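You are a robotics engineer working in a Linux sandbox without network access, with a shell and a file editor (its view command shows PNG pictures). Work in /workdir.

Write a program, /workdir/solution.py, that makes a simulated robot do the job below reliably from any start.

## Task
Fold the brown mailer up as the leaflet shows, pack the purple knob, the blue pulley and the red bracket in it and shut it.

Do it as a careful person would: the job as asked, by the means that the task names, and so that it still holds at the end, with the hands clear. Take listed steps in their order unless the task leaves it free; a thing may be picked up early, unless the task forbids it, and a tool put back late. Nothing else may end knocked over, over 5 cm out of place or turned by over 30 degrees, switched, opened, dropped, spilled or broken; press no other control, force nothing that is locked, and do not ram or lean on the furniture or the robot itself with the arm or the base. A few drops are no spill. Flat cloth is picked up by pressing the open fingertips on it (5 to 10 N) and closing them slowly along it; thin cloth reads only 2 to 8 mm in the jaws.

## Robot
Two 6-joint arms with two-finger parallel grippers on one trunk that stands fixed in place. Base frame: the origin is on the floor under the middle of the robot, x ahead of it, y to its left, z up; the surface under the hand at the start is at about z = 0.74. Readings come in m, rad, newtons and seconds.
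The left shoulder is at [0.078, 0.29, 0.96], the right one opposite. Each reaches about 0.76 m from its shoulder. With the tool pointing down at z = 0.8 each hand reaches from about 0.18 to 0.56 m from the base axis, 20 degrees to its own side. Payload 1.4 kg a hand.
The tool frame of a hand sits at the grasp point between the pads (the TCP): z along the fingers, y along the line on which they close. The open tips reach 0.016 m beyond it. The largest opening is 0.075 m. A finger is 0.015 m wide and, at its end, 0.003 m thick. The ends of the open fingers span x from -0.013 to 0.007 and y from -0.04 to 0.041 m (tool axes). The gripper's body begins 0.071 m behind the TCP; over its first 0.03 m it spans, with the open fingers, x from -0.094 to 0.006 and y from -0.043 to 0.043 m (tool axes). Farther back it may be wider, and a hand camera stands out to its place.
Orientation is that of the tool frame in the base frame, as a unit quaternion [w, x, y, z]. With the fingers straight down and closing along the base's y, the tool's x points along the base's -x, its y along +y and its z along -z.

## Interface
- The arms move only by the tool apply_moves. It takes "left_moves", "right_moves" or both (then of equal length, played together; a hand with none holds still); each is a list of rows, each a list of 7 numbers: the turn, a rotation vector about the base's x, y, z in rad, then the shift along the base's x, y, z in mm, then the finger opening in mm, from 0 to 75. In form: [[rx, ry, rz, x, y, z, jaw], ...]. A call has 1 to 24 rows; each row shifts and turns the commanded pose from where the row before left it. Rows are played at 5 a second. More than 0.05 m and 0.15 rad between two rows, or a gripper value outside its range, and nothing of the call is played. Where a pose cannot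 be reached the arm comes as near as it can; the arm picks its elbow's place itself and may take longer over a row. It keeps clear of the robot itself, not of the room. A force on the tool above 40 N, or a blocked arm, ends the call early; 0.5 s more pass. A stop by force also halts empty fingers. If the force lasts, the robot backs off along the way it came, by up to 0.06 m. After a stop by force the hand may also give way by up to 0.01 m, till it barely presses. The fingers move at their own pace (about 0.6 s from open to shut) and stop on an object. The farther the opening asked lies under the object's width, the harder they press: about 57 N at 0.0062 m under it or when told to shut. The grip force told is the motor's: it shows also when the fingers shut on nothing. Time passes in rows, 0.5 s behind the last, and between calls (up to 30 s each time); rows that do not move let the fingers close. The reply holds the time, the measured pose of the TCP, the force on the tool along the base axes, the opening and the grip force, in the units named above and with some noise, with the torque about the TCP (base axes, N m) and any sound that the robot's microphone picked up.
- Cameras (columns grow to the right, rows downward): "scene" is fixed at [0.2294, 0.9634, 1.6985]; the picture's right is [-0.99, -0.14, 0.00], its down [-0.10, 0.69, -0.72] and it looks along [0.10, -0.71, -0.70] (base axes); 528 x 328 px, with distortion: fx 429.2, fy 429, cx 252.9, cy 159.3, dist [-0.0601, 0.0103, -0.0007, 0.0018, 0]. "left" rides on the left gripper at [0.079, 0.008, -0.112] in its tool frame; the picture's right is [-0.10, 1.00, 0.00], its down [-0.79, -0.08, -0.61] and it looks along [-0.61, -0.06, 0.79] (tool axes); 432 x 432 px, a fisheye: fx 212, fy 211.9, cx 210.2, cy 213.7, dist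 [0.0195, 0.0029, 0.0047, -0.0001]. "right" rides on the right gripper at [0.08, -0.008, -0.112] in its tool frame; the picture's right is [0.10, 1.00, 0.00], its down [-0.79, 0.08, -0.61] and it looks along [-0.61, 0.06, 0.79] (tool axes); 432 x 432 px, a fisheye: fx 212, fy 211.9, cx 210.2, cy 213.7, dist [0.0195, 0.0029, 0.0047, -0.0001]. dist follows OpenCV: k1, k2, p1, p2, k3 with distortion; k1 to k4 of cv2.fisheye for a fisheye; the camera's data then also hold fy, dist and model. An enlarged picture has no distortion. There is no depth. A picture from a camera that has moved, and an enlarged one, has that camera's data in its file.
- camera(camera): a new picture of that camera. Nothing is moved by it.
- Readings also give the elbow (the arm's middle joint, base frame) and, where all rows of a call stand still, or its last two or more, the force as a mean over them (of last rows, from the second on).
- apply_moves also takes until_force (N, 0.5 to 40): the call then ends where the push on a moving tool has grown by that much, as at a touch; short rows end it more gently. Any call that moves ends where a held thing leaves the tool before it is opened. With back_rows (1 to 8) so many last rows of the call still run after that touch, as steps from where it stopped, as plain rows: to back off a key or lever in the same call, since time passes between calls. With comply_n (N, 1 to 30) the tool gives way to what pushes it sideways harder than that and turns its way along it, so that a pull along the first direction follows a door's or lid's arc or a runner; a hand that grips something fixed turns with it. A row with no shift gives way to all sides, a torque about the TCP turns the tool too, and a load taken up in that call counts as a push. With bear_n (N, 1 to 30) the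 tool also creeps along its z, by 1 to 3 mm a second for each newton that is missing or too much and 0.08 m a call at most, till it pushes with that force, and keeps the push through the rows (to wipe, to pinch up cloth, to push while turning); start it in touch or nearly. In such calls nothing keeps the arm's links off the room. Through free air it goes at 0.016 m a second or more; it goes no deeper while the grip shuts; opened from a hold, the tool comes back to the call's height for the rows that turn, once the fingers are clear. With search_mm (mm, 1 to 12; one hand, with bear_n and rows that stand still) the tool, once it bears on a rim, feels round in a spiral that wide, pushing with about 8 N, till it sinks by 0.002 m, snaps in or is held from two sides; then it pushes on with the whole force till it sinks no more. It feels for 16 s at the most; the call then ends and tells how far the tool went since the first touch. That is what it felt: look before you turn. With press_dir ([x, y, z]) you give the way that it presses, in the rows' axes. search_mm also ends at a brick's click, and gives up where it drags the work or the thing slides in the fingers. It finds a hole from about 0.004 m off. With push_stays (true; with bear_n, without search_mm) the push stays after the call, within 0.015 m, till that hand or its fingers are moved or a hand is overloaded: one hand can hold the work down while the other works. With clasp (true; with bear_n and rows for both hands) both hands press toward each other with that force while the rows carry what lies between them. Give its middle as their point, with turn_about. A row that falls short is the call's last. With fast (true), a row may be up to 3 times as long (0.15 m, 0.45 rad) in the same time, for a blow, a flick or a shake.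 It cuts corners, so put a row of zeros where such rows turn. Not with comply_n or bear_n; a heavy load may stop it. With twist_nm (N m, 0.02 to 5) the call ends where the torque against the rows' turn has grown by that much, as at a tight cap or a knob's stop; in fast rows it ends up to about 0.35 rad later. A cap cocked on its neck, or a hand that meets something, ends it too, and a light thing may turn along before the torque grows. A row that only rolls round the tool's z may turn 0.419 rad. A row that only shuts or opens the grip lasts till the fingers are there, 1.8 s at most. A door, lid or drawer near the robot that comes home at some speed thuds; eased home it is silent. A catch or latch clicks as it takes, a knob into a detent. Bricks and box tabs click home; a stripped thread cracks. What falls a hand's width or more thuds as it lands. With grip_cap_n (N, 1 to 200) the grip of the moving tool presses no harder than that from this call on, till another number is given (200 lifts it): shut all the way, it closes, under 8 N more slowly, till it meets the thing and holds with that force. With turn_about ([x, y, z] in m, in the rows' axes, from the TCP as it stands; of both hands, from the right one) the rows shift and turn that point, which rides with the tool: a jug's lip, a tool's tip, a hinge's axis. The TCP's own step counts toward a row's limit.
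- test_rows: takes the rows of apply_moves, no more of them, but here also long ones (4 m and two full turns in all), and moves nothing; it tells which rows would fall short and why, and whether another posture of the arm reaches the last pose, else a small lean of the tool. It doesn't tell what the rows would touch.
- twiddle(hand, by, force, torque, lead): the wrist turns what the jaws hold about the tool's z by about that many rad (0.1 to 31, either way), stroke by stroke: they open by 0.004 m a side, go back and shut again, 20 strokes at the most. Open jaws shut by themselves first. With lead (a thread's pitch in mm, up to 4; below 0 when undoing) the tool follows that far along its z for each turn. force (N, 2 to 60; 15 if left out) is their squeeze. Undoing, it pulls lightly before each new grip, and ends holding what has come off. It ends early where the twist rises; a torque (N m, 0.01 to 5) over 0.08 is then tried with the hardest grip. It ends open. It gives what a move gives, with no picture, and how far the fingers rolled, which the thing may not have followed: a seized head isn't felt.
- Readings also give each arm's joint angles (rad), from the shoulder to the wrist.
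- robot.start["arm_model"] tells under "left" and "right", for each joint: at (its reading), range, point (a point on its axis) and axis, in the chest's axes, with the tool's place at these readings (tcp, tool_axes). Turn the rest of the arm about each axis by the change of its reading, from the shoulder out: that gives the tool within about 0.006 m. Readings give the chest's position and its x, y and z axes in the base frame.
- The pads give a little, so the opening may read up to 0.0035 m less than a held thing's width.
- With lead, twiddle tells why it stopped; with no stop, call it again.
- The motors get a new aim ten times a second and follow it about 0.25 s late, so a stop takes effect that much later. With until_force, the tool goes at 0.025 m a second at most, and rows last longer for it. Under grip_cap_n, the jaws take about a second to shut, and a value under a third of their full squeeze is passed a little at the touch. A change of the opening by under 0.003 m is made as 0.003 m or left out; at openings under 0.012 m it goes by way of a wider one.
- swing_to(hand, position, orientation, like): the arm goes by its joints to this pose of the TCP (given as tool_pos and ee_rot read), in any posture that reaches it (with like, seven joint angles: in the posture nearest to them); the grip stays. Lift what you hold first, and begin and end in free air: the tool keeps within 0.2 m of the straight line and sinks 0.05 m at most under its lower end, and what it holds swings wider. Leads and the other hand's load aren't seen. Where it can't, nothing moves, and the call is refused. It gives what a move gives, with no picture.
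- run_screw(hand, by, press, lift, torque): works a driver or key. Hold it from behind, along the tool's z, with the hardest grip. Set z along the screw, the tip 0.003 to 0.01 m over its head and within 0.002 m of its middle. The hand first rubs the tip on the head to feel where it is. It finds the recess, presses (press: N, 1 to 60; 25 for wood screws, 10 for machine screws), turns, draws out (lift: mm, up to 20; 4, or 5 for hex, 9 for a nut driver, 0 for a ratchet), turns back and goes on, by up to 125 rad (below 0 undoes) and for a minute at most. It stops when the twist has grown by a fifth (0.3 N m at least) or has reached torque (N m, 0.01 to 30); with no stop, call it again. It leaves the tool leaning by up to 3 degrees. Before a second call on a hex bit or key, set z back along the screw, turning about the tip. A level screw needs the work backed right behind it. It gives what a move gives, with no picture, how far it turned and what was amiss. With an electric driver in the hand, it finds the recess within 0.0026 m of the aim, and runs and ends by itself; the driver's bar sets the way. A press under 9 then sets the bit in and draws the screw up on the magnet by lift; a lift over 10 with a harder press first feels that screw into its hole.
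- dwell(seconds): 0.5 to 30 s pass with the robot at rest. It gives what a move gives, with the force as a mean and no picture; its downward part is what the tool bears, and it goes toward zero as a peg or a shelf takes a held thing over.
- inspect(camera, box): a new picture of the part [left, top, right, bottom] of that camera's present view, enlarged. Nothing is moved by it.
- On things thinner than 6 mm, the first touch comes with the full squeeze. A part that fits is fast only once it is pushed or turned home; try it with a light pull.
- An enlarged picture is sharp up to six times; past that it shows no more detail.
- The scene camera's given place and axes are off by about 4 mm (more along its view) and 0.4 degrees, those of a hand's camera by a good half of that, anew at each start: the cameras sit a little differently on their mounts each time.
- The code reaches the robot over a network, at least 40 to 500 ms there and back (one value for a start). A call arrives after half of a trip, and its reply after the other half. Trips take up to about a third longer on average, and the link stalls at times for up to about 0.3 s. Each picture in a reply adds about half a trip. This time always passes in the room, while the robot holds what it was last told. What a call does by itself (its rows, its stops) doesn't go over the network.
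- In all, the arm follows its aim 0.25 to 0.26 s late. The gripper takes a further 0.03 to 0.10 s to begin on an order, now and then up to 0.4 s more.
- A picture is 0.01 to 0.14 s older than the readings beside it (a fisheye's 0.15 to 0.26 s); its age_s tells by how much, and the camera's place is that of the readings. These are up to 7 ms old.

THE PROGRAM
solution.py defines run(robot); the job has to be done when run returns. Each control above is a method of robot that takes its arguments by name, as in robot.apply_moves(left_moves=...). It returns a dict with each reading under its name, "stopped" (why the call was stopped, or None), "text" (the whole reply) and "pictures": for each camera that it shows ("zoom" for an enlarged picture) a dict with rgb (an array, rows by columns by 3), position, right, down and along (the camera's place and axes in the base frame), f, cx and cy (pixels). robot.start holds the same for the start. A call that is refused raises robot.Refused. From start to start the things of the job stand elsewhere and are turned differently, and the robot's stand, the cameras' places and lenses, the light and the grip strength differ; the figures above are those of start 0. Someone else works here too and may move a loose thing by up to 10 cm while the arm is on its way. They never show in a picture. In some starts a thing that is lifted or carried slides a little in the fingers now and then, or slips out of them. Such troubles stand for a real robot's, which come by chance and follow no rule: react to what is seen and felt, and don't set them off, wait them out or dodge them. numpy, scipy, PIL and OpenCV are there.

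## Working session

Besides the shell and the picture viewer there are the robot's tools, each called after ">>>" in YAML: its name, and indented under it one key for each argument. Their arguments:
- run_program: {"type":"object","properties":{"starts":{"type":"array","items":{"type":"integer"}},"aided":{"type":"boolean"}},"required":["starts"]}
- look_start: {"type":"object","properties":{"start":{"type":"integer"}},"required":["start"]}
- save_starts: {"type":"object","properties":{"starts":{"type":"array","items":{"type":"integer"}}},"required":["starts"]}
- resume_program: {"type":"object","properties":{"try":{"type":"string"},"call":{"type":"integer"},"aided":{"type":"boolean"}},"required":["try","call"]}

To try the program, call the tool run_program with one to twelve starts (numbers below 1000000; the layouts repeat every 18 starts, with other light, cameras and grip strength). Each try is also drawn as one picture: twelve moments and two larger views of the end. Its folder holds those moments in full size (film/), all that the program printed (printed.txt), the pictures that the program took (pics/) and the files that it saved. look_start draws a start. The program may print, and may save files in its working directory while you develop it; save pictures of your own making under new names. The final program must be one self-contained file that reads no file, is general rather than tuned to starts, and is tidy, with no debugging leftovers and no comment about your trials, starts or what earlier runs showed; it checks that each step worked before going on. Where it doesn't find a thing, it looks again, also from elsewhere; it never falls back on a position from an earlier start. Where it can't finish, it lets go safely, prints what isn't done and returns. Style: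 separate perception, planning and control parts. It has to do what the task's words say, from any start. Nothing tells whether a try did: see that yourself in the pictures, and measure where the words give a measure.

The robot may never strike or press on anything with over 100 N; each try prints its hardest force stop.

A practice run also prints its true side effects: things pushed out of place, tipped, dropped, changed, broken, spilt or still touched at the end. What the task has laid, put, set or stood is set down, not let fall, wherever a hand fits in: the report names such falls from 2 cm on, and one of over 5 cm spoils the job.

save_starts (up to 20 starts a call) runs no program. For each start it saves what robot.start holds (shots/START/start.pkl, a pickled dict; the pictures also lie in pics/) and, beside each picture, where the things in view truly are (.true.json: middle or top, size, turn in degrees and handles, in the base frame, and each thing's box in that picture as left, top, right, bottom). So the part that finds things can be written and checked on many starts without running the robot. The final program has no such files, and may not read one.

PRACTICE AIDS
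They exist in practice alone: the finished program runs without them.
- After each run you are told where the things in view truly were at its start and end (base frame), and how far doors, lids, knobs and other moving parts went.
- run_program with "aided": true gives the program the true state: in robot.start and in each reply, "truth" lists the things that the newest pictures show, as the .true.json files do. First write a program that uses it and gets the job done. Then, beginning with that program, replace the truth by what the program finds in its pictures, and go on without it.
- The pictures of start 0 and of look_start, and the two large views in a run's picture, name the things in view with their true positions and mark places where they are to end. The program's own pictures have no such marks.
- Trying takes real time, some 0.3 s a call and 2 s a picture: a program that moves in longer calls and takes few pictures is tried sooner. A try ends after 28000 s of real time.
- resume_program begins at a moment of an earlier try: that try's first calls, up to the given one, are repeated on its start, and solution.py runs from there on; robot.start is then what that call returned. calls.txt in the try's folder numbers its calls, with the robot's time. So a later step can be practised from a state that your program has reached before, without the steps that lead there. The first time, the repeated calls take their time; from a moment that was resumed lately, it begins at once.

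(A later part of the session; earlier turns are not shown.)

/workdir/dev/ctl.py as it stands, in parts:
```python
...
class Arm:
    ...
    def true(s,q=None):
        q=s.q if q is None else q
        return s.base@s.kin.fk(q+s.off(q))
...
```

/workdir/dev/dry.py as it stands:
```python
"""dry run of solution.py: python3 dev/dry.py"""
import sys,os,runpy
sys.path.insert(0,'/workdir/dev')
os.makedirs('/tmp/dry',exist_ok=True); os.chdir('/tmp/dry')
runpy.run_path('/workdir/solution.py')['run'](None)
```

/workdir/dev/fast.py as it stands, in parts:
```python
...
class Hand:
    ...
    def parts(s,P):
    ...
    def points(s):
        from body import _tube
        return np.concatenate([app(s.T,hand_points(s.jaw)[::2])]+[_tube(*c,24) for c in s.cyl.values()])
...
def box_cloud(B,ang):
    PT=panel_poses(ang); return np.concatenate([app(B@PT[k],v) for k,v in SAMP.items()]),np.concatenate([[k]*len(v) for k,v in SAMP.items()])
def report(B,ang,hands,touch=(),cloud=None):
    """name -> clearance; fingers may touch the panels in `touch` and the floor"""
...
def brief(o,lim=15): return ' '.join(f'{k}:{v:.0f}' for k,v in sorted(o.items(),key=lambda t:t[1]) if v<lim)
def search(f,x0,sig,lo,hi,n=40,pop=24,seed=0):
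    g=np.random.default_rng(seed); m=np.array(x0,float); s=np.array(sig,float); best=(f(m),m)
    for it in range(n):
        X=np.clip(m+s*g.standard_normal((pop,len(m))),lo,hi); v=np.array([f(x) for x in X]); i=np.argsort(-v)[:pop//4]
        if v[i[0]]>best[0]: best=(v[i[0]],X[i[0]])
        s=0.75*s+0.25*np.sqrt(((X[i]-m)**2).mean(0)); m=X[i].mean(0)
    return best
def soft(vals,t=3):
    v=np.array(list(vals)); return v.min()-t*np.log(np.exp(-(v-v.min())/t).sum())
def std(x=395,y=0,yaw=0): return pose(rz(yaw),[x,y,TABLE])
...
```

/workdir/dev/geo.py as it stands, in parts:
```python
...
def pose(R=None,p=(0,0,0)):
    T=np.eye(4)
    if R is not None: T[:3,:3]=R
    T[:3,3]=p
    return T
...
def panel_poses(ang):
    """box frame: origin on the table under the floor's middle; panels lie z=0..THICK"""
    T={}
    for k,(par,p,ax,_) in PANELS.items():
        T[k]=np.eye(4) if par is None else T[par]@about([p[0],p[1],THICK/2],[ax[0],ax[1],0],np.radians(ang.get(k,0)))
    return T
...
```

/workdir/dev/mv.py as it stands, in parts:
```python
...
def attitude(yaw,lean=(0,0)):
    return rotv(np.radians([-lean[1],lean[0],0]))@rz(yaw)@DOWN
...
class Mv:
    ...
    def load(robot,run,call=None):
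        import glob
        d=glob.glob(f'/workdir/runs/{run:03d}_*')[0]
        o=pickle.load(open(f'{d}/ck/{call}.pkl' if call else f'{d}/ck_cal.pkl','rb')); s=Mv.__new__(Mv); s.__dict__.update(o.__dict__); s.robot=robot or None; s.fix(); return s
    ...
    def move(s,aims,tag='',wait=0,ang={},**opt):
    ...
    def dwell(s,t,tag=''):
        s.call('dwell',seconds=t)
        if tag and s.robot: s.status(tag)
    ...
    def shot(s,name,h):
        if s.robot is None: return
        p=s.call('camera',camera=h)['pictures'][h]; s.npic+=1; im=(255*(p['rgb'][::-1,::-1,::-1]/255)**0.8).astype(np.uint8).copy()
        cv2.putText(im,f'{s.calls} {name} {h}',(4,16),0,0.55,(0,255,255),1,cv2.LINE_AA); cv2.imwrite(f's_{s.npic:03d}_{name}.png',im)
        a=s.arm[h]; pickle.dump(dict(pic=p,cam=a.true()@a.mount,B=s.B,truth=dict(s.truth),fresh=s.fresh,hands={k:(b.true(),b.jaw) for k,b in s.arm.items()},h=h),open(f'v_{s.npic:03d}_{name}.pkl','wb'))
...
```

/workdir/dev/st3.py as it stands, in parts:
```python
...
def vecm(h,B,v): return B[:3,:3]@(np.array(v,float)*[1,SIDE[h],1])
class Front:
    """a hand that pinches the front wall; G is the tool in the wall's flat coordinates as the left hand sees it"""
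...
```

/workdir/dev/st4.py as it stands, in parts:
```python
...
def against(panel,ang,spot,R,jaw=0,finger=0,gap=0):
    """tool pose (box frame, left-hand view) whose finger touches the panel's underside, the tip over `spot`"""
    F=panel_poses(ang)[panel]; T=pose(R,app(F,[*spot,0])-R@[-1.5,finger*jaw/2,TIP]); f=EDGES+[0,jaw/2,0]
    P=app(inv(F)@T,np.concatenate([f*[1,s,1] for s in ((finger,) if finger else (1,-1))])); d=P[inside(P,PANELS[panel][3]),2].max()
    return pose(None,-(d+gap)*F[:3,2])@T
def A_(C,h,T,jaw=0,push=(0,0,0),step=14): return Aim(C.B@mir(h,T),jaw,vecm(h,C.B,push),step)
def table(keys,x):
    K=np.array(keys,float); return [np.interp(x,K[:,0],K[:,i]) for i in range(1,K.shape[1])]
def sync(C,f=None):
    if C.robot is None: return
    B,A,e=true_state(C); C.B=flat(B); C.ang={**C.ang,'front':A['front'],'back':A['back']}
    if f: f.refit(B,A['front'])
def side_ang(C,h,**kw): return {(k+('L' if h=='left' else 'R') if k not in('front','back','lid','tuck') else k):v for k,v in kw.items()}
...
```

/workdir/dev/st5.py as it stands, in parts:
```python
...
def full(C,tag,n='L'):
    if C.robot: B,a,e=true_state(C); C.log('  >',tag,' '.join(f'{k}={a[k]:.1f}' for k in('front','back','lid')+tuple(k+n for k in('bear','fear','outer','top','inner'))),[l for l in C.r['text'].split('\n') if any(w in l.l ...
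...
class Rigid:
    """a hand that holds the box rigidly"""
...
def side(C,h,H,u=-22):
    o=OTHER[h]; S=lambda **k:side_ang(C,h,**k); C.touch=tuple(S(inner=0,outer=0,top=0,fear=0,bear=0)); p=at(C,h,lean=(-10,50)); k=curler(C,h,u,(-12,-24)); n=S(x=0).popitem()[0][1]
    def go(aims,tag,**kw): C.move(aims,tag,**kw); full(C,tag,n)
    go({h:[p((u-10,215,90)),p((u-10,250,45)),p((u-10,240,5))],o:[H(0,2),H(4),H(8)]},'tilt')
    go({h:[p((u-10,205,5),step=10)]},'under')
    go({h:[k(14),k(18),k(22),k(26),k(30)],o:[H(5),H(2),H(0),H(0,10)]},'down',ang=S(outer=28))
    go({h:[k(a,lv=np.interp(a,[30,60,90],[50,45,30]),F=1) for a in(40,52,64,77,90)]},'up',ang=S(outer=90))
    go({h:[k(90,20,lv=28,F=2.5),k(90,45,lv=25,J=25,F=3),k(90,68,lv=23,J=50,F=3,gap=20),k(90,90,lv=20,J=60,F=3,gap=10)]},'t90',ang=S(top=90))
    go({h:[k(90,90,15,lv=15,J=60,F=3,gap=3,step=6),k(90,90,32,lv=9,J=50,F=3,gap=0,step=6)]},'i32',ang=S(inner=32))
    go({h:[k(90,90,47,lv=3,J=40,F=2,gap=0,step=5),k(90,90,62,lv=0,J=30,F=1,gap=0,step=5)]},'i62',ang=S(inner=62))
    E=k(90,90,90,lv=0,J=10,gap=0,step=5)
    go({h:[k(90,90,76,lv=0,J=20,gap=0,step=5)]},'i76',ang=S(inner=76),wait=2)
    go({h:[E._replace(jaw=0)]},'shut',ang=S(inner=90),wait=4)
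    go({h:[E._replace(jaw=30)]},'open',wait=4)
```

```bash
cd /workdir
cat > solution.py <<'E'
import sys; sys.path.insert(0,'/workdir/dev')
from st5 import *
def run(robot):
    C=Mv.load(robot,50,158); sync(C); h,o='left','right'; C.touch=('innerL','outerL','topL','fearL','bearL','front'); C.ang.update(back=83.5,front=83,topL=74,innerL=105)
    a=C.arm[h]; G=a.true(); p=at(C,h,yaw=-80,lean=(-18,0))
    C.move({h:[Aim(G,30,np.zeros(3),20),Aim(G@pose(None,[0,0,-60]),30,np.zeros(3),20),p((-10,93,80))],o:[at(C,o,yaw=-60,lean=(-10,25))((-100,140,100))]},'pre',grip_cap_n=200); full(C,'pre')
    C.move({h:[p((-5,93,62),step=6),p((-5,93,61),push=(0,0,-4))]},'land',wait=2); full(C,'land')
    for F in (8,13,19): C.move({h:[p((-5,93,61),push=(0,0,-F))]},f'F{F}',wait=3); full(C,'F')
    C.dwell(5); full(C,'held'); C.dwell(5); full(C,'held'); C.shot('held',o)
    C.move({h:[p((-5,93,62)),p((-10,93,85))]},'off'); full(C,'off')
E
python3 dev/dry.py
```

```text
(no output)
```

>>> resume_program:
  try: "050_start13"
  call: 158
  aided: true

```text
start 13: the program ran to its end; ended at 273 s after 13 calls; force stops 0; side effects: none; picture: runs/051_start13/film.png
truly, at the start (base frame, m): brown mailer middle [0.369, -0.002, 0.741], turned -97.0 degrees; purple knob middle [0.638, 0.151, 0.75], turned -125.0 degrees; brown mailer inside top [0.373, -0.003, 0.743], turned -97.0 degrees; blue pulley middle [0.572, -0.274, 0.75], turned 41.0 degrees; red bracket middle [0.464, -0.272, 0.75], turned 70.0 degrees; brown mailer left front ear middle [0.296, 0.13, 0.741], turned to -0.0 degrees (shut 90.0, open 0.0); brown mailer front wall middle [0.28, 0.009, 0.741], turned to 0.0 degrees (shut 90.0, open 0.0); bearing plate middle [0.37, -0.47, 0.744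], turned -90.0 degrees; brown mailer left outer wall middle [0.385, 0.124, 0.741], turned to 0.0 degrees (shut 90.0, open 0.0); brown mailer left wall top middle [0.389, 0.157, 0.741], turned to 0.0 degrees (shut 90.0, open 0.0); brown mailer left inner wall middle [0.393, 0.188, 0.741], turned to 0.0 degrees (shut 90.0, open 0.0); spacer tube middle [0.456, -0.502, 0.763], turned -90.0 degrees; spacer tube middle [0.456, -0.45, 0.763], turned -90.0 degrees; brown mailer left back ear middle [0.473, 0.108, 0.741], turned to 0.0 degrees (shut 90.0, open 0.0); brown mailer right front ear middle [0.266, -0.113, 0.741], turned to -0.0 degrees (shut 90.0, open 0.0); brown mailer back wall middle [0.459, -0.013, 0.741], turned to -0.0 degrees (shut 90.0, open 0.0)
truly, at the end (base frame, m): brown mailer middle [0.415, -0.008, 0.741], turned -83.0 degrees; purple knob middle [0.638, 0.151, 0.75], turned -125.0 degrees; brown mailer inside top [0.419, -0.008, 0.743], turned -83.0 degrees; blue pulley middle [0.572, -0.274, 0.75], turned 41.0 degrees; red bracket middle [0.464, -0.272, 0.75], turned 70.0 degrees; brown mailer left wall top middle [0.404, 0.086, 0.8], turned to 82.7 degrees (shut 90.0, open 0.0); brown mailer left inner wall middle [0.404, 0.083, 0.772], turned to 96.6 degrees (shut 90.0, open 0.0); brown mailer left outer wall middle [0.403, 0.09, 0.771], turned to 89.5 degrees (shut 90.0, open 0.0); brown mailer left front ear middle [0.368, 0.082, 0.771], turned to 89.5 degrees (shut 90.0, open 0.0); brown mailer left lid wing middle [0.464, 0.106, 0.861], turned to 10.1 degrees (shut 90.0, open 0.0); brown mailer right front ear middle [0.367, -0.137, 0.769], turned to 0.5 degrees (shut 90.0, open 0.0); brown mailer front wall middle [0.352, -0.016,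 0.77], turned to 86.5 degrees (shut 90.0, open 0.0); brown mailer lid middle [0.48, 0.0, 0.859], turned to 0.6 degrees (shut 90.0, open 0.0); brown mailer back wall middle [0.477, -0.001, 0.771], turned to 87.8 degrees (shut 90.0, open 0.0); brown mailer right wall top middle [0.434, -0.167, 0.742], turned to 0.0 degrees (shut 90.0, open 0.0); brown mailer right outer wall middle [0.43, -0.135, 0.742], turned to 0.0 degrees (shut 90.0, open 0.0)
truly, parts that move: brown mailer left front ear turns from 90 (shut) to 0 (open) degrees: -0 at the start, -0 to 90 on the way, 89.5 at the end; brown mailer front wall turns from 90 (shut) to 0 (open) degrees: 0 at the start, 0 to 88 on the way, 86.5 at the end; brown mailer left outer wall turns from 90 (shut) to 0 (open) degrees: 0 at the start, 0 to 90.4 on the way, 89.5 at the end; brown mailer left wall top turns from 90 (shut) to 0 (open) degrees: 0 at the start, 0 to 83 on the way, 82.7 at the end; brown mailer left inner wall turns from 90 (shut) to 0 (open) degrees: 0 at the start, 0 to 112.9 on the way, 96.6 at the end; brown mailer left back ear turns from 90 (shut) to 0 (open) degrees: 0 at the start, 0 to 90 on the way, 89.5 at the end; brown mailer right front ear turns from 90 (shut) to 0 (open) degrees: -0 at the start, -0 to 0.5 on the way, 0.5 at the end; brown mailer back wall turns from 90 (shut) to 0 (open) degrees: -0 at the start, -0 to 91.3 on the way, 87.8 at the end
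```

```bash
cd /workdir; R=$(ls -d runs/*|tail -1); echo $R; cat $R/log.txt | cut -c1-170
```

```text
runs/051_start13
[159 t252] pre l:e(-1,1,-0) F(-1,2,0) r:e(2,-3,-2) F(-2,-1,0) front=83 back=84 topL=74 innerL=105 box(-1,0,1) 
[159 t252]   > pre front=83.2 back=83.5 lid=0.6 bearL=89.5 fearL=89.9 outerL=89.7 topL=73.9 innerL=105.1 []
[161 t254] land l:e(-4,2,2) F(-1,-0,7)  box(-1,0,1) 
[161 t254]   > land front=83.3 back=83.5 lid=0.6 bearL=89.5 fearL=89.9 outerL=89.7 topL=74.4 innerL=104.7 []
[163 t256] F8 l:e(-5,2,1) F(-0,-1,10)  box(-1,0,1) 
[163 t256]   > F front=83.4 back=83.6 lid=0.6 bearL=89.5 fearL=89.9 outerL=89.7 topL=75.1 innerL=103.9 []
[165 t258] F13 l:e(-5,1,-0) F(-1,0,12) topL=77 innerL=102 box(-1,0,1) 
[165 t258]   > F front=83.5 back=83.6 lid=0.6 bearL=89.5 fearL=89.8 outerL=89.6 topL=77.1 innerL=102.1 []
[167 t260] !!  {'heard': 'click, click'}
[167 t260] F19 l:e(-7,1,-2) F(-0,1,19) front=86 back=87 topL=80 innerL=99 box(-1,0,1) 
[167 t260]   > F front=85.7 back=87.4 lid=0.6 bearL=89.5 fearL=89.6 outerL=89.6 topL=80.4 innerL=98.8 ['heard: click, click']
[168 t265]   > held front=86.5 back=87.7 lid=0.6 bearL=89.5 fearL=89.6 outerL=89.6 topL=81.6 innerL=98.1 []
[169 t271]   > held front=86.5 back=87.8 lid=0.6 bearL=89.5 fearL=89.5 outerL=89.6 topL=83.0 innerL=97.3 []
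[171 t273] off l:e(-1,2,-3) F(-0,1,-2) topL=83 innerL=97 box(-1,0,1) 
[171 t273]   > off front=86.5 back=87.8 lid=0.6 bearL=89.5 fearL=89.5 outerL=89.5 topL=82.7 innerL=96.6 []
```

```bash
cd /workdir
cat > dev/o_ear.py <<'E'
import sys; sys.path.insert(0,'/workdir/dev')
from st5 import *
from fast import *
B=std(400,0); name=sys.argv[1]; ANG=[-15,20,55,90,120,152]
walls=(78,90) if name=='bear' else (90,)
CL={(w,a):box_cloud(B,{'front':90,'back':w,'fearL':88,name+'L':a}) for w in walls for a in ANG}
HF=Hand('right',B@mir('right',panel_poses(dict(front=90))['front']@Front(None,'right',56,22).G),2); HFP=HF.points()
def ev(x,verbose=False):
    vals=[]
    for w in walls:
        for a in ANG:
            t=(a+15)/167; y,lu,lv=x[0:3]*(1-t)*(1-t)+2*t*(1-t)*x[3:6]+t*t*x[6:9]; ang={'front':90,'back':w,name+'L':a}
            T=against(name+'L',ang,(-61.5-x[9] if name=='fear' else 61.5+x[9],95+x[10]),attitude(y,(lu,lv)))
            H=Hand('left',B@T,0); r=report(B,None,[H],touch=(name+'L',),cloud=CL[w,a])
            if w==90: r['hh']=min(d.min() for d in H.parts(HFP).values())-15
            r['l.plat']-=25; vals+=list(r.values())
            if verbose: print(w,a,np.round([y,lu,lv]),brief(r,16))
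    rot=np.abs(x[0:3]-x[3:6]).sum()+np.abs(x[3:6]-x[6:9]).sum()
    return soft(np.minimum(vals,22),2)-0.03*rot
for x0 in ([60,0,45,60,-10,45,60,-20,40,24,42],[0,0,46,-20,-22,44,-85,-20,36,22,42]) if name=='bear' else ([0,-6,14,0,-18,22,0,-14,22,28,42],[0,-10,40,0,-20,40,0,-20,30,28,42]):
    v,x=search(ev,x0,[20,8,8]*3+[3,2],[-110,-45,0]*3+[18,36],[75,15,62]*3+[34,44],n=22,pop=20); print(round(v,1),np.round(x).astype(int).tolist()); ev(x,True)
E
(timeout 560 python3 dev/o_ear.py bear > /tmp/bear.txt &  timeout 560 python3 dev/o_ear.py fear > /tmp/fear.txt; wait); cat /tmp/bear.txt /tmp/fear.txt | cut -c1-150
```

```text
4.7 [70, -3, 44, 67, -18, 41, 68, -33, 43, 34, 42]
78 -15 [70. -3. 44.] 
78 20 [ 69. -10.  43.] 
78 55 [ 68. -16.  42.] 
78 90 [ 68. -22.  42.] 
78 120 [ 68. -27.  42.] 
78 152 [ 68. -33.  43.] l.rail-/fearL:10 l.rail+/fearL:13 l.f-/back:13
90 -15 [70. -3. 44.] 
90 20 [ 69. -10.  43.] 
90 55 [ 68. -16.  42.] 
90 90 [ 68. -22.  42.] l.f+/fearL:14
90 120 [ 68. -27.  42.] l.f+/fearL:9 l.rail-/innerL:13
90 152 [ 68. -33.  43.] l.rail+/wingL:9 l.rail-/fearL:9 l.f+/fearL:12 l.f-/back:13 l.palm/innerL:14
4.0 [-23, -18, 57, -98, -22, 58, -108, -24, 39, 34, 42]
78 -15 [-23. -18.  57.] 
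78 20 [-51. -19.  57.] l.tbl:13
78 55 [-74. -21.  54.] 
78 90 [-92. -22.  50.] 
78 120 [-102.  -23.   45.] 
78 152 [-108.  -24.   39.] 
90 -15 [-23. -18.  57.] 
90 20 [-51. -19.  57.] l.f-/wingL:11 l.tbl:12
90 55 [-74. -21.  54.] l.rail-/wingL:15
90 90 [-92. -22.  50.] l.f-/fearL:16
90 120 [-102.  -23.   45.] l.f-/fearL:10
90 152 [-108.  -24.   39.] l.rail-/wingL:12 l.palm/wingL:14 l.rail+/fearL:14
10.7 [6, -1, 13, 3, -26, 17, -5, -24, 20, 34, 42]
90 -15 [ 6. -1. 13.] 
90 20 [  4. -10.  15.] 
90 55 [  2. -17.  16.] 
90 90 [  0. -22.  18.] 
90 120 [ -2. -24.  19.] 
90 152 [ -5. -24.  20.] l.f-/front:16 l.f+/front:16
10.6 [-5, 2, 23, -4, -28, 25, -2, -24, 22, 34, 42]
90 -15 [-5.  2. 23.] 
90 20 [-5. -9. 24.] 
90 55 [ -4. -17.  24.] 
90 90 [ -4. -22.  23.] 
90 120 [ -3. -24.  23.] 
90 152 [ -2. -24.  22.] l.f+/front:15 l.f-/front:15
```

```bash
cd /workdir; cat >> dev/st5.py <<'E'
def ears2(C,h,top=152):
    W=dict(front=C.ang['front'],back=C.ang['back']); S=lambda **k:side_ang(C,h,**k); p=at(C,h)
    def e(name,a,F=1.5,step=14):
        keys=[(-15,0,-2,16),(55,0,-17,18),(152,0,-22,21)] if name=='fear' else [(-15,68,-3,44),(152,68,-33,43)]
        y,lu,lv=table(keys,a); ang=dict(W,**{name+'L':a}); T=against(name+'L',ang,(-61.5-30 if name=='fear' else 61.5+30,95+42),attitude(y,(lu,lv)))
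        return A_(C,h,T,0,F*panel_poses(ang)[name+'L'][:3,2],step)
    up=lambda A,d,step=30:A._replace(T=pose(None,vecm(h,C.B,d))@A.T,push=np.zeros(3),step=step)
    C.touch=tuple(S(fear=0))+C.keep; s=e('fear',-18,0)
    C.move({h:[up(s,(0,10,55)),s]},'f0')
    C.move({h:[e('fear',a) for a in(0,20,40,60,80,100,118,135,top)]},'fover',ang=S(fear=top),wait=8)
    s=e('fear',95,0); C.move({h:[e('fear',125,0),s,up(s,(0,20,45))]},'foff',ang=S(fear=85))
    C.touch=tuple(S(bear=0))+C.keep; s=e('bear',-20,0)
    C.move({h:[up(s,(-60,45,25)),up(s,(0,40,5)),s]},'b0')
    C.move({h:[e('bear',a) for a in(0,20,40,60,80,100,118,135,top)]},'bover',ang=S(bear=top),wait=8)
    s=e('bear',95,0); C.move({h:[e('bear',125,0),s,up(s,(-5,50,25))]},'boff',ang=S(bear=85))
def grab_wall(C,h):
    p=at(C,h,lean=(-28,0)); C.keep=tuple(side_ang(C,h,outer=0,inner=0,top=0,fear=0,bear=0)); C.touch=C.keep
    C.move({h:[p((-25,95,85),jaw=40),p((-5,95,24),jaw=40,step=14)]},'fork'); C.move({h:[p((-5,95,24),jaw=15),p((-5,95,24))]},'grab',wait=3); sync(C)
    return Rigid(C,h)
def press_top(C,h):
    n='L' if h=='left' else 'R'; G=C.arm[h].goal; p=at(C,h,yaw=-70,lean=(-18,0))
    C.move({h:[Aim(G@pose(None,[0,0,-60]),30,np.zeros(3),20),p((-10,93,80))]},'pre'); full(C,'pre',n)
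    C.move({h:[p((-5,93,62),step=6),p((-5,93,61),push=(0,0,-19))]},'press',wait=5); full(C,'press',n)
    C.move({h:[p((-5,93,62)),p((-10,93,85))]},'off'); full(C,'off',n)
E
cat > solution.py <<'E'
import sys; sys.path.insert(0,'/workdir/dev')
from st5 import *
def run(robot):
    C=Mv.load(robot,51,171); sync(C); h,o='left','right'; C.ang.update(back=87.8,front=86.5,topL=83,innerL=97)
    H=grab_wall(C,h); C.move({h:[H(0,10)]})
    ears2(C,o); full(C,'ears','R')
    side(C,o,H); press_top(C,o)
E
sed -i "s/C.touch=tuple(S(inner=0,outer=0,top=0,fear=0,bear=0)); p=at(C,h,lean=(-10,50)); k=curler(C,h,u,(-12,-24))/C.touch=tuple(S(inner=0,outer=0,top=0,fear=0,bear=0))+C.keep; p=at(C,h,lean=(-10,50)); k=curler(C,h,u,(-12,-24))/" dev/st5.py
python3 dev/dry.py
```

```text
bover n24 r.rail+/innerR:5@16 r.f-/fearR:7@14
boff n6 r.f-/fearR:7@0
press n13 hh.j5:14@8
off n5 hh.j5:14@0
```

>>> resume_program:
  try: "051_start13"
  call: 171
  aided: true

```text
start 13: the program ran to its end; ended at 339 s after 36 calls; force stops 0; side effects: mailer left side is still touched; mailer left inner is still touched; picture: runs/052_start13/film.png
truly, at the start (base frame, m): brown mailer middle [0.369, -0.002, 0.741], turned -97.0 degrees; purple knob middle [0.638, 0.151, 0.75], turned -125.0 degrees; brown mailer inside top [0.373, -0.003, 0.743], turned -97.0 degrees; blue pulley middle [0.572, -0.274, 0.75], turned 41.0 degrees; red bracket middle [0.464, -0.272, 0.75], turned 70.0 degrees; brown mailer left front ear middle [0.296, 0.13, 0.741], turned to -0.0 degrees (shut 90.0, open 0.0); brown mailer front wall middle [0.28, 0.009, 0.741], turned to 0.0 degrees (shut 90.0, open 0.0); bearing plate middle [0.37, -0.47, 0.744], turned -90.0 degrees; brown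 mailer left outer wall middle [0.385, 0.124, 0.741], turned to 0.0 degrees (shut 90.0, open 0.0); brown mailer left wall top middle [0.389, 0.157, 0.741], turned to 0.0 degrees (shut 90.0, open 0.0); brown mailer left inner wall middle [0.393, 0.188, 0.741], turned to 0.0 degrees (shut 90.0, open 0.0); spacer tube middle [0.456, -0.502, 0.763], turned -90.0 degrees; spacer tube middle [0.456, -0.45, 0.763], turned -90.0 degrees; brown mailer left back ear middle [0.473, 0.108, 0.741], turned to 0.0 degrees (shut 90.0, open 0.0); brown mailer right front ear middle [0.266, -0.113, 0.741], turned to -0.0 degrees (shut 90.0, open 0.0); brown mailer back wall middle [0.459, -0.013, 0.741], turned to -0.0 degrees (shut 90.0, open 0.0)
truly, at the end (base frame, m): brown mailer middle [0.414, -0.005, 0.741], turned -83.0 degrees; purple knob middle [0.638, 0.151, 0.75], turned -125.0 degrees; brown mailer inside top [0.418, -0.004, 0.743], turned -83.0 degrees; blue pulley middle [0.572, -0.274, 0.75], turned 41.0 degrees; red bracket middle [0.436, -0.288, 0.75], turned 92.0 degrees; brown mailer left inner wall middle [0.403, 0.087, 0.772], turned to 97.8 degrees (shut 90.0, open 0.0); brown mailer left outer wall middle [0.402, 0.093, 0.771], turned to 89.9 degrees (shut 90.0, open 0.0); brown mailer left front ear middle [0.368, 0.086, 0.771], turned to 89.6 degrees (shut 90.0, open 0.0); brown mailer left wall top middle [0.403, 0.09, 0.8], turned to 82.7 degrees (shut 90.0, open 0.0); brown mailer right inner wall middle [0.427, -0.115, 0.804], turned to 49.6 degrees (shut 90.0, open 0.0); brown mailer right wall top middle [0.43, -0.14, 0.788], turned to 54.6 degrees (shut 90.0, open 0.0); brown mailer right front ear middle [0.39, -0.105, 0.771], turned to 85.8 degrees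 (shut 90.0, open 0.0); brown mailer right outer wall middle [0.428, -0.122, 0.763], turned to 47.5 degrees (shut 90.0, open 0.0); brown mailer right lid wing middle [0.49, -0.105, 0.861], turned to 1.4 degrees (shut 90.0, open 0.0); brown mailer right back ear middle [0.46, -0.096, 0.77], turned to 86.5 degrees (shut 90.0, open 0.0); brown mailer front wall middle [0.351, -0.012, 0.77], turned to 87.2 degrees (shut 90.0, open 0.0)
truly, parts that move: brown mailer left front ear turns from 90 (shut) to 0 (open) degrees: -0 at the start, -0 to 89.9 on the way, 89.6 at the end; brown mailer front wall turns from 90 (shut) to 0 (open) degrees: 0 at the start, 0 to 87.2 on the way, 87.2 at the end; brown mailer left outer wall turns from 90 (shut) to 0 (open) degrees: 0 at the start, 0 to 90.3 on the way, 89.9 at the end; brown mailer left wall top turns from 90 (shut) to 0 (open) degrees: 0 at the start, 0 to 83 on the way, 82.7 at the end; brown mailer left inner wall turns from 90 (shut) to 0 (open) degrees: 0 at the start, 0 to 105.1 on the way, 97.8 at the end; brown mailer left back ear turns from 90 (shut) to 0 (open) degrees: 0 at the start, 0 to 0 on the way, 0 at the end; brown mailer right front ear turns from 90 (shut) to 0 (open) degrees: -0 at the start, -0 to 155.6 on the way, 85.8 at the end; brown mailer back wall turns from 90 (shut) to 0 (open) degrees: -0 at the start, -0 to 88.1 on the way, 88.1 at the end
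```

```bash
cd /workdir; R=$(ls -d runs/*|tail -1); echo $R; cat $R/log.txt | cut -c1-170
```

```text
runs/052_start13
[172 t278] fork l:e(-5,5,-4) F(-1,1,1) topL=83 innerL=97 box(-0,0,0) 
[173 t279] grab l:e(-4,3,-3) F(-1,-0,-1) w8.7  box(0,1,0) 
[177 t285] f0 r:e(-1,-1,-4) F(1,-1,2)  box(-1,0,0) 
[179 t290] fover r:e(-3,-4,-4) F(2,-0,0) fearR=156 box(-1,0,0) 
[181 t292] foff r:e(4,-1,-0) F(0,1,-2) fearR=86 back=89 box(-1,0,0) 
[183 t297] b0 r:e(-0,-1,-6) F(5,-2,-1) back=86 box(-1,0,-1) 
[185 t303] bover r:e(4,-1,0) F(-1,-0,0) back=88 bearR=158 box(-2,0,-1) 
[187 t305] boff r:e(4,-2,-1) F(-1,1,-1) bearR=86 box(-2,0,-1) 
[187 t305]   > ears front=87.1 back=87.9 lid=0.6 bearR=86.5 fearR=85.8 outerR=0.0 topR=0.0 innerR=0.0 []
[188 t309] tilt r:e(7,-3,12) F(-2,-2,9) l:e(-1,1,0) F(1,-1,1) w8.7  box(-1,2,-1) tilt7
[188 t309]   > tilt front=87.1 back=88.0 lid=0.5 bearR=86.5 fearR=85.8 outerR=0.0 topR=0.0 innerR=0.0 []
[189 t311] under r:e(0,1,-2) F(2,-1,-2)  box(-1,2,-1) tilt7
[189 t311]   > under front=87.1 back=88.0 lid=0.5 bearR=86.5 fearR=85.8 outerR=0.0 topR=0.0 innerR=0.0 []
[191 t313] down r:e(-0,0,-7) F(2,-2,-3) l:e(-4,2,-3) F(-3,2,9) w8.7 outerR=17 topR=8 innerR=7 box(1,3,0) tilt1
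[191 t313]   > down front=87.2 back=88.1 lid=0.5 bearR=86.5 fearR=85.8 outerR=17.2 topR=7.9 innerR=7.0 []
[193 t316] up r:e(-1,-1,-3) F(3,-1,-0) bearR=89 fearR=89 outerR=82 box(1,3,0) 
[193 t316]   > up front=87.2 back=88.1 lid=0.6 bearR=88.8 fearR=88.7 outerR=82.0 topR=7.0 innerR=6.1 []
[195 t319] t90 r:e(0,-1,-8) F(-3,-1,2) outerR=90 topR=89 innerR=11 box(1,3,0) 
[195 t319]   > t90 front=87.2 back=88.1 lid=0.6 bearR=89.8 fearR=89.8 outerR=90.3 topR=89.2 innerR=11.3 []
[197 t321] i32 r:e(2,-4,-2) F(-2,-0,3) outerR=88 topR=99 innerR=30 box(1,3,0) 
[197 t321]   > i32 front=87.2 back=88.2 lid=0.6 bearR=89.4 fearR=89.4 outerR=88.2 topR=98.6 innerR=29.9 []
[199 t323] i62 r:e(5,2,3) F(-1,-1,2) innerR=53 box(1,3,0) 
[199 t323]   > i62 front=87.2 back=88.3 lid=0.5 bearR=89.4 fearR=89.4 outerR=88.7 topR=98.2 innerR=52.6 []
[201 t325] !! stopped in row 4 (right hand): the held thing left the tool; the commanded pose is now the measured one {'stopped in row 4 (right hand)': 'the held thing le
[201 t325] i76 r:e(0,0,0) F(-0,0,0) topR=89 innerR=75 box(1,4,0) 
[201 t325]   > i76 front=87.2 back=88.2 lid=0.4 bearR=89.5 fearR=89.4 outerR=88.9 topR=88.7 innerR=75.3 []
[202 t328] shut r:e(5,7,8) F(-0,-1,6) r(2,-1,0) w14.6 outerR=90 topR=74 innerR=97 box(1,4,0) 
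[202 t328]   > shut front=87.2 back=87.9 lid=0.7 bearR=89.8 fearR=89.8 outerR=90.3 topR=73.5 innerR=97.2 []
[203 t330] open r:e(6,5,7) F(-1,-0,2) outerR=88 topR=78 innerR=84 box(1,4,0) 
[203 t330]   > open front=87.2 back=88.0 lid=0.8 bearR=89.4 fearR=89.4 outerR=88.5 topR=78.4 innerR=84.3 []
[204 t334] pre r:e(0,-0,-1) F(-2,-1,-0) bearR=86 fearR=86 outerR=51 topR=55 innerR=50 box(-1,2,0) 
[204 t334]   > pre front=87.2 back=88.1 lid=0.6 bearR=86.5 fearR=85.8 outerR=50.7 topR=54.6 innerR=49.6 []
[206 t337] press r:e(-2,-2,-2) F(-4,-1,19) outerR=48 topR=60 innerR=60 box(-1,2,0) 
[206 t337]   > press front=87.2 back=88.2 lid=0.6 bearR=86.7 fearR=87.4 outerR=47.5 topR=60.3 innerR=60.5 []
[207 t339] off r:e(-1,-2,-1) F(-1,-1,-3) topR=55 innerR=50 box(-1,2,0) 
[207 t339]   > off front=87.2 back=88.2 lid=0.5 bearR=86.5 fearR=85.9 outerR=47.5 topR=54.6 innerR=49.6 []
```

```bash
cd /workdir; ls dev; wc -l dev/*.py; cat solution.py
```

```text
__pycache__
armov.py
body.py
cal1.py
cal2.py
ctl.py
dry.py
fast.py
geo.py
grip.py
mont.py
montage.py
mv.py
o_ear.py
opt.py
ov.py
plot.py
pnp.py
rect0.py
st2.py
st3.py
st4.py
st5.py
steps.py
topv.py
tri.py
    8 dev/armov.py
   22 dev/body.py
   19 dev/cal1.py
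   21 dev/cal2.py
  202 dev/ctl.py
    5 dev/dry.py
   85 dev/fast.py
  141 dev/geo.py
   16 dev/grip.py
    7 dev/mont.py
   18 dev/montage.py
  173 dev/mv.py
   21 dev/o_ear.py
   28 dev/opt.py
   18 dev/ov.py
   10 dev/plot.py
   46 dev/pnp.py
   20 dev/rect0.py
   31 dev/st2.py
   73 dev/st3.py
   67 dev/st4.py
   97 dev/st5.py
  173 dev/steps.py
   13 dev/topv.py
   25 dev/tri.py
 1339 total
import sys; sys.path.insert(0,'/workdir/dev')
from st5 import *
def run(robot):
    C=Mv.load(robot,51,171); sync(C); h,o='left','right'; C.ang.update(back=87.8,front=86.5,topL=83,innerL=97)
    H=grab_wall(C,h); C.move({h:[H(0,10)]})
    ears2(C,o); full(C,'ears','R')
    side(C,o,H); press_top(C,o)
```

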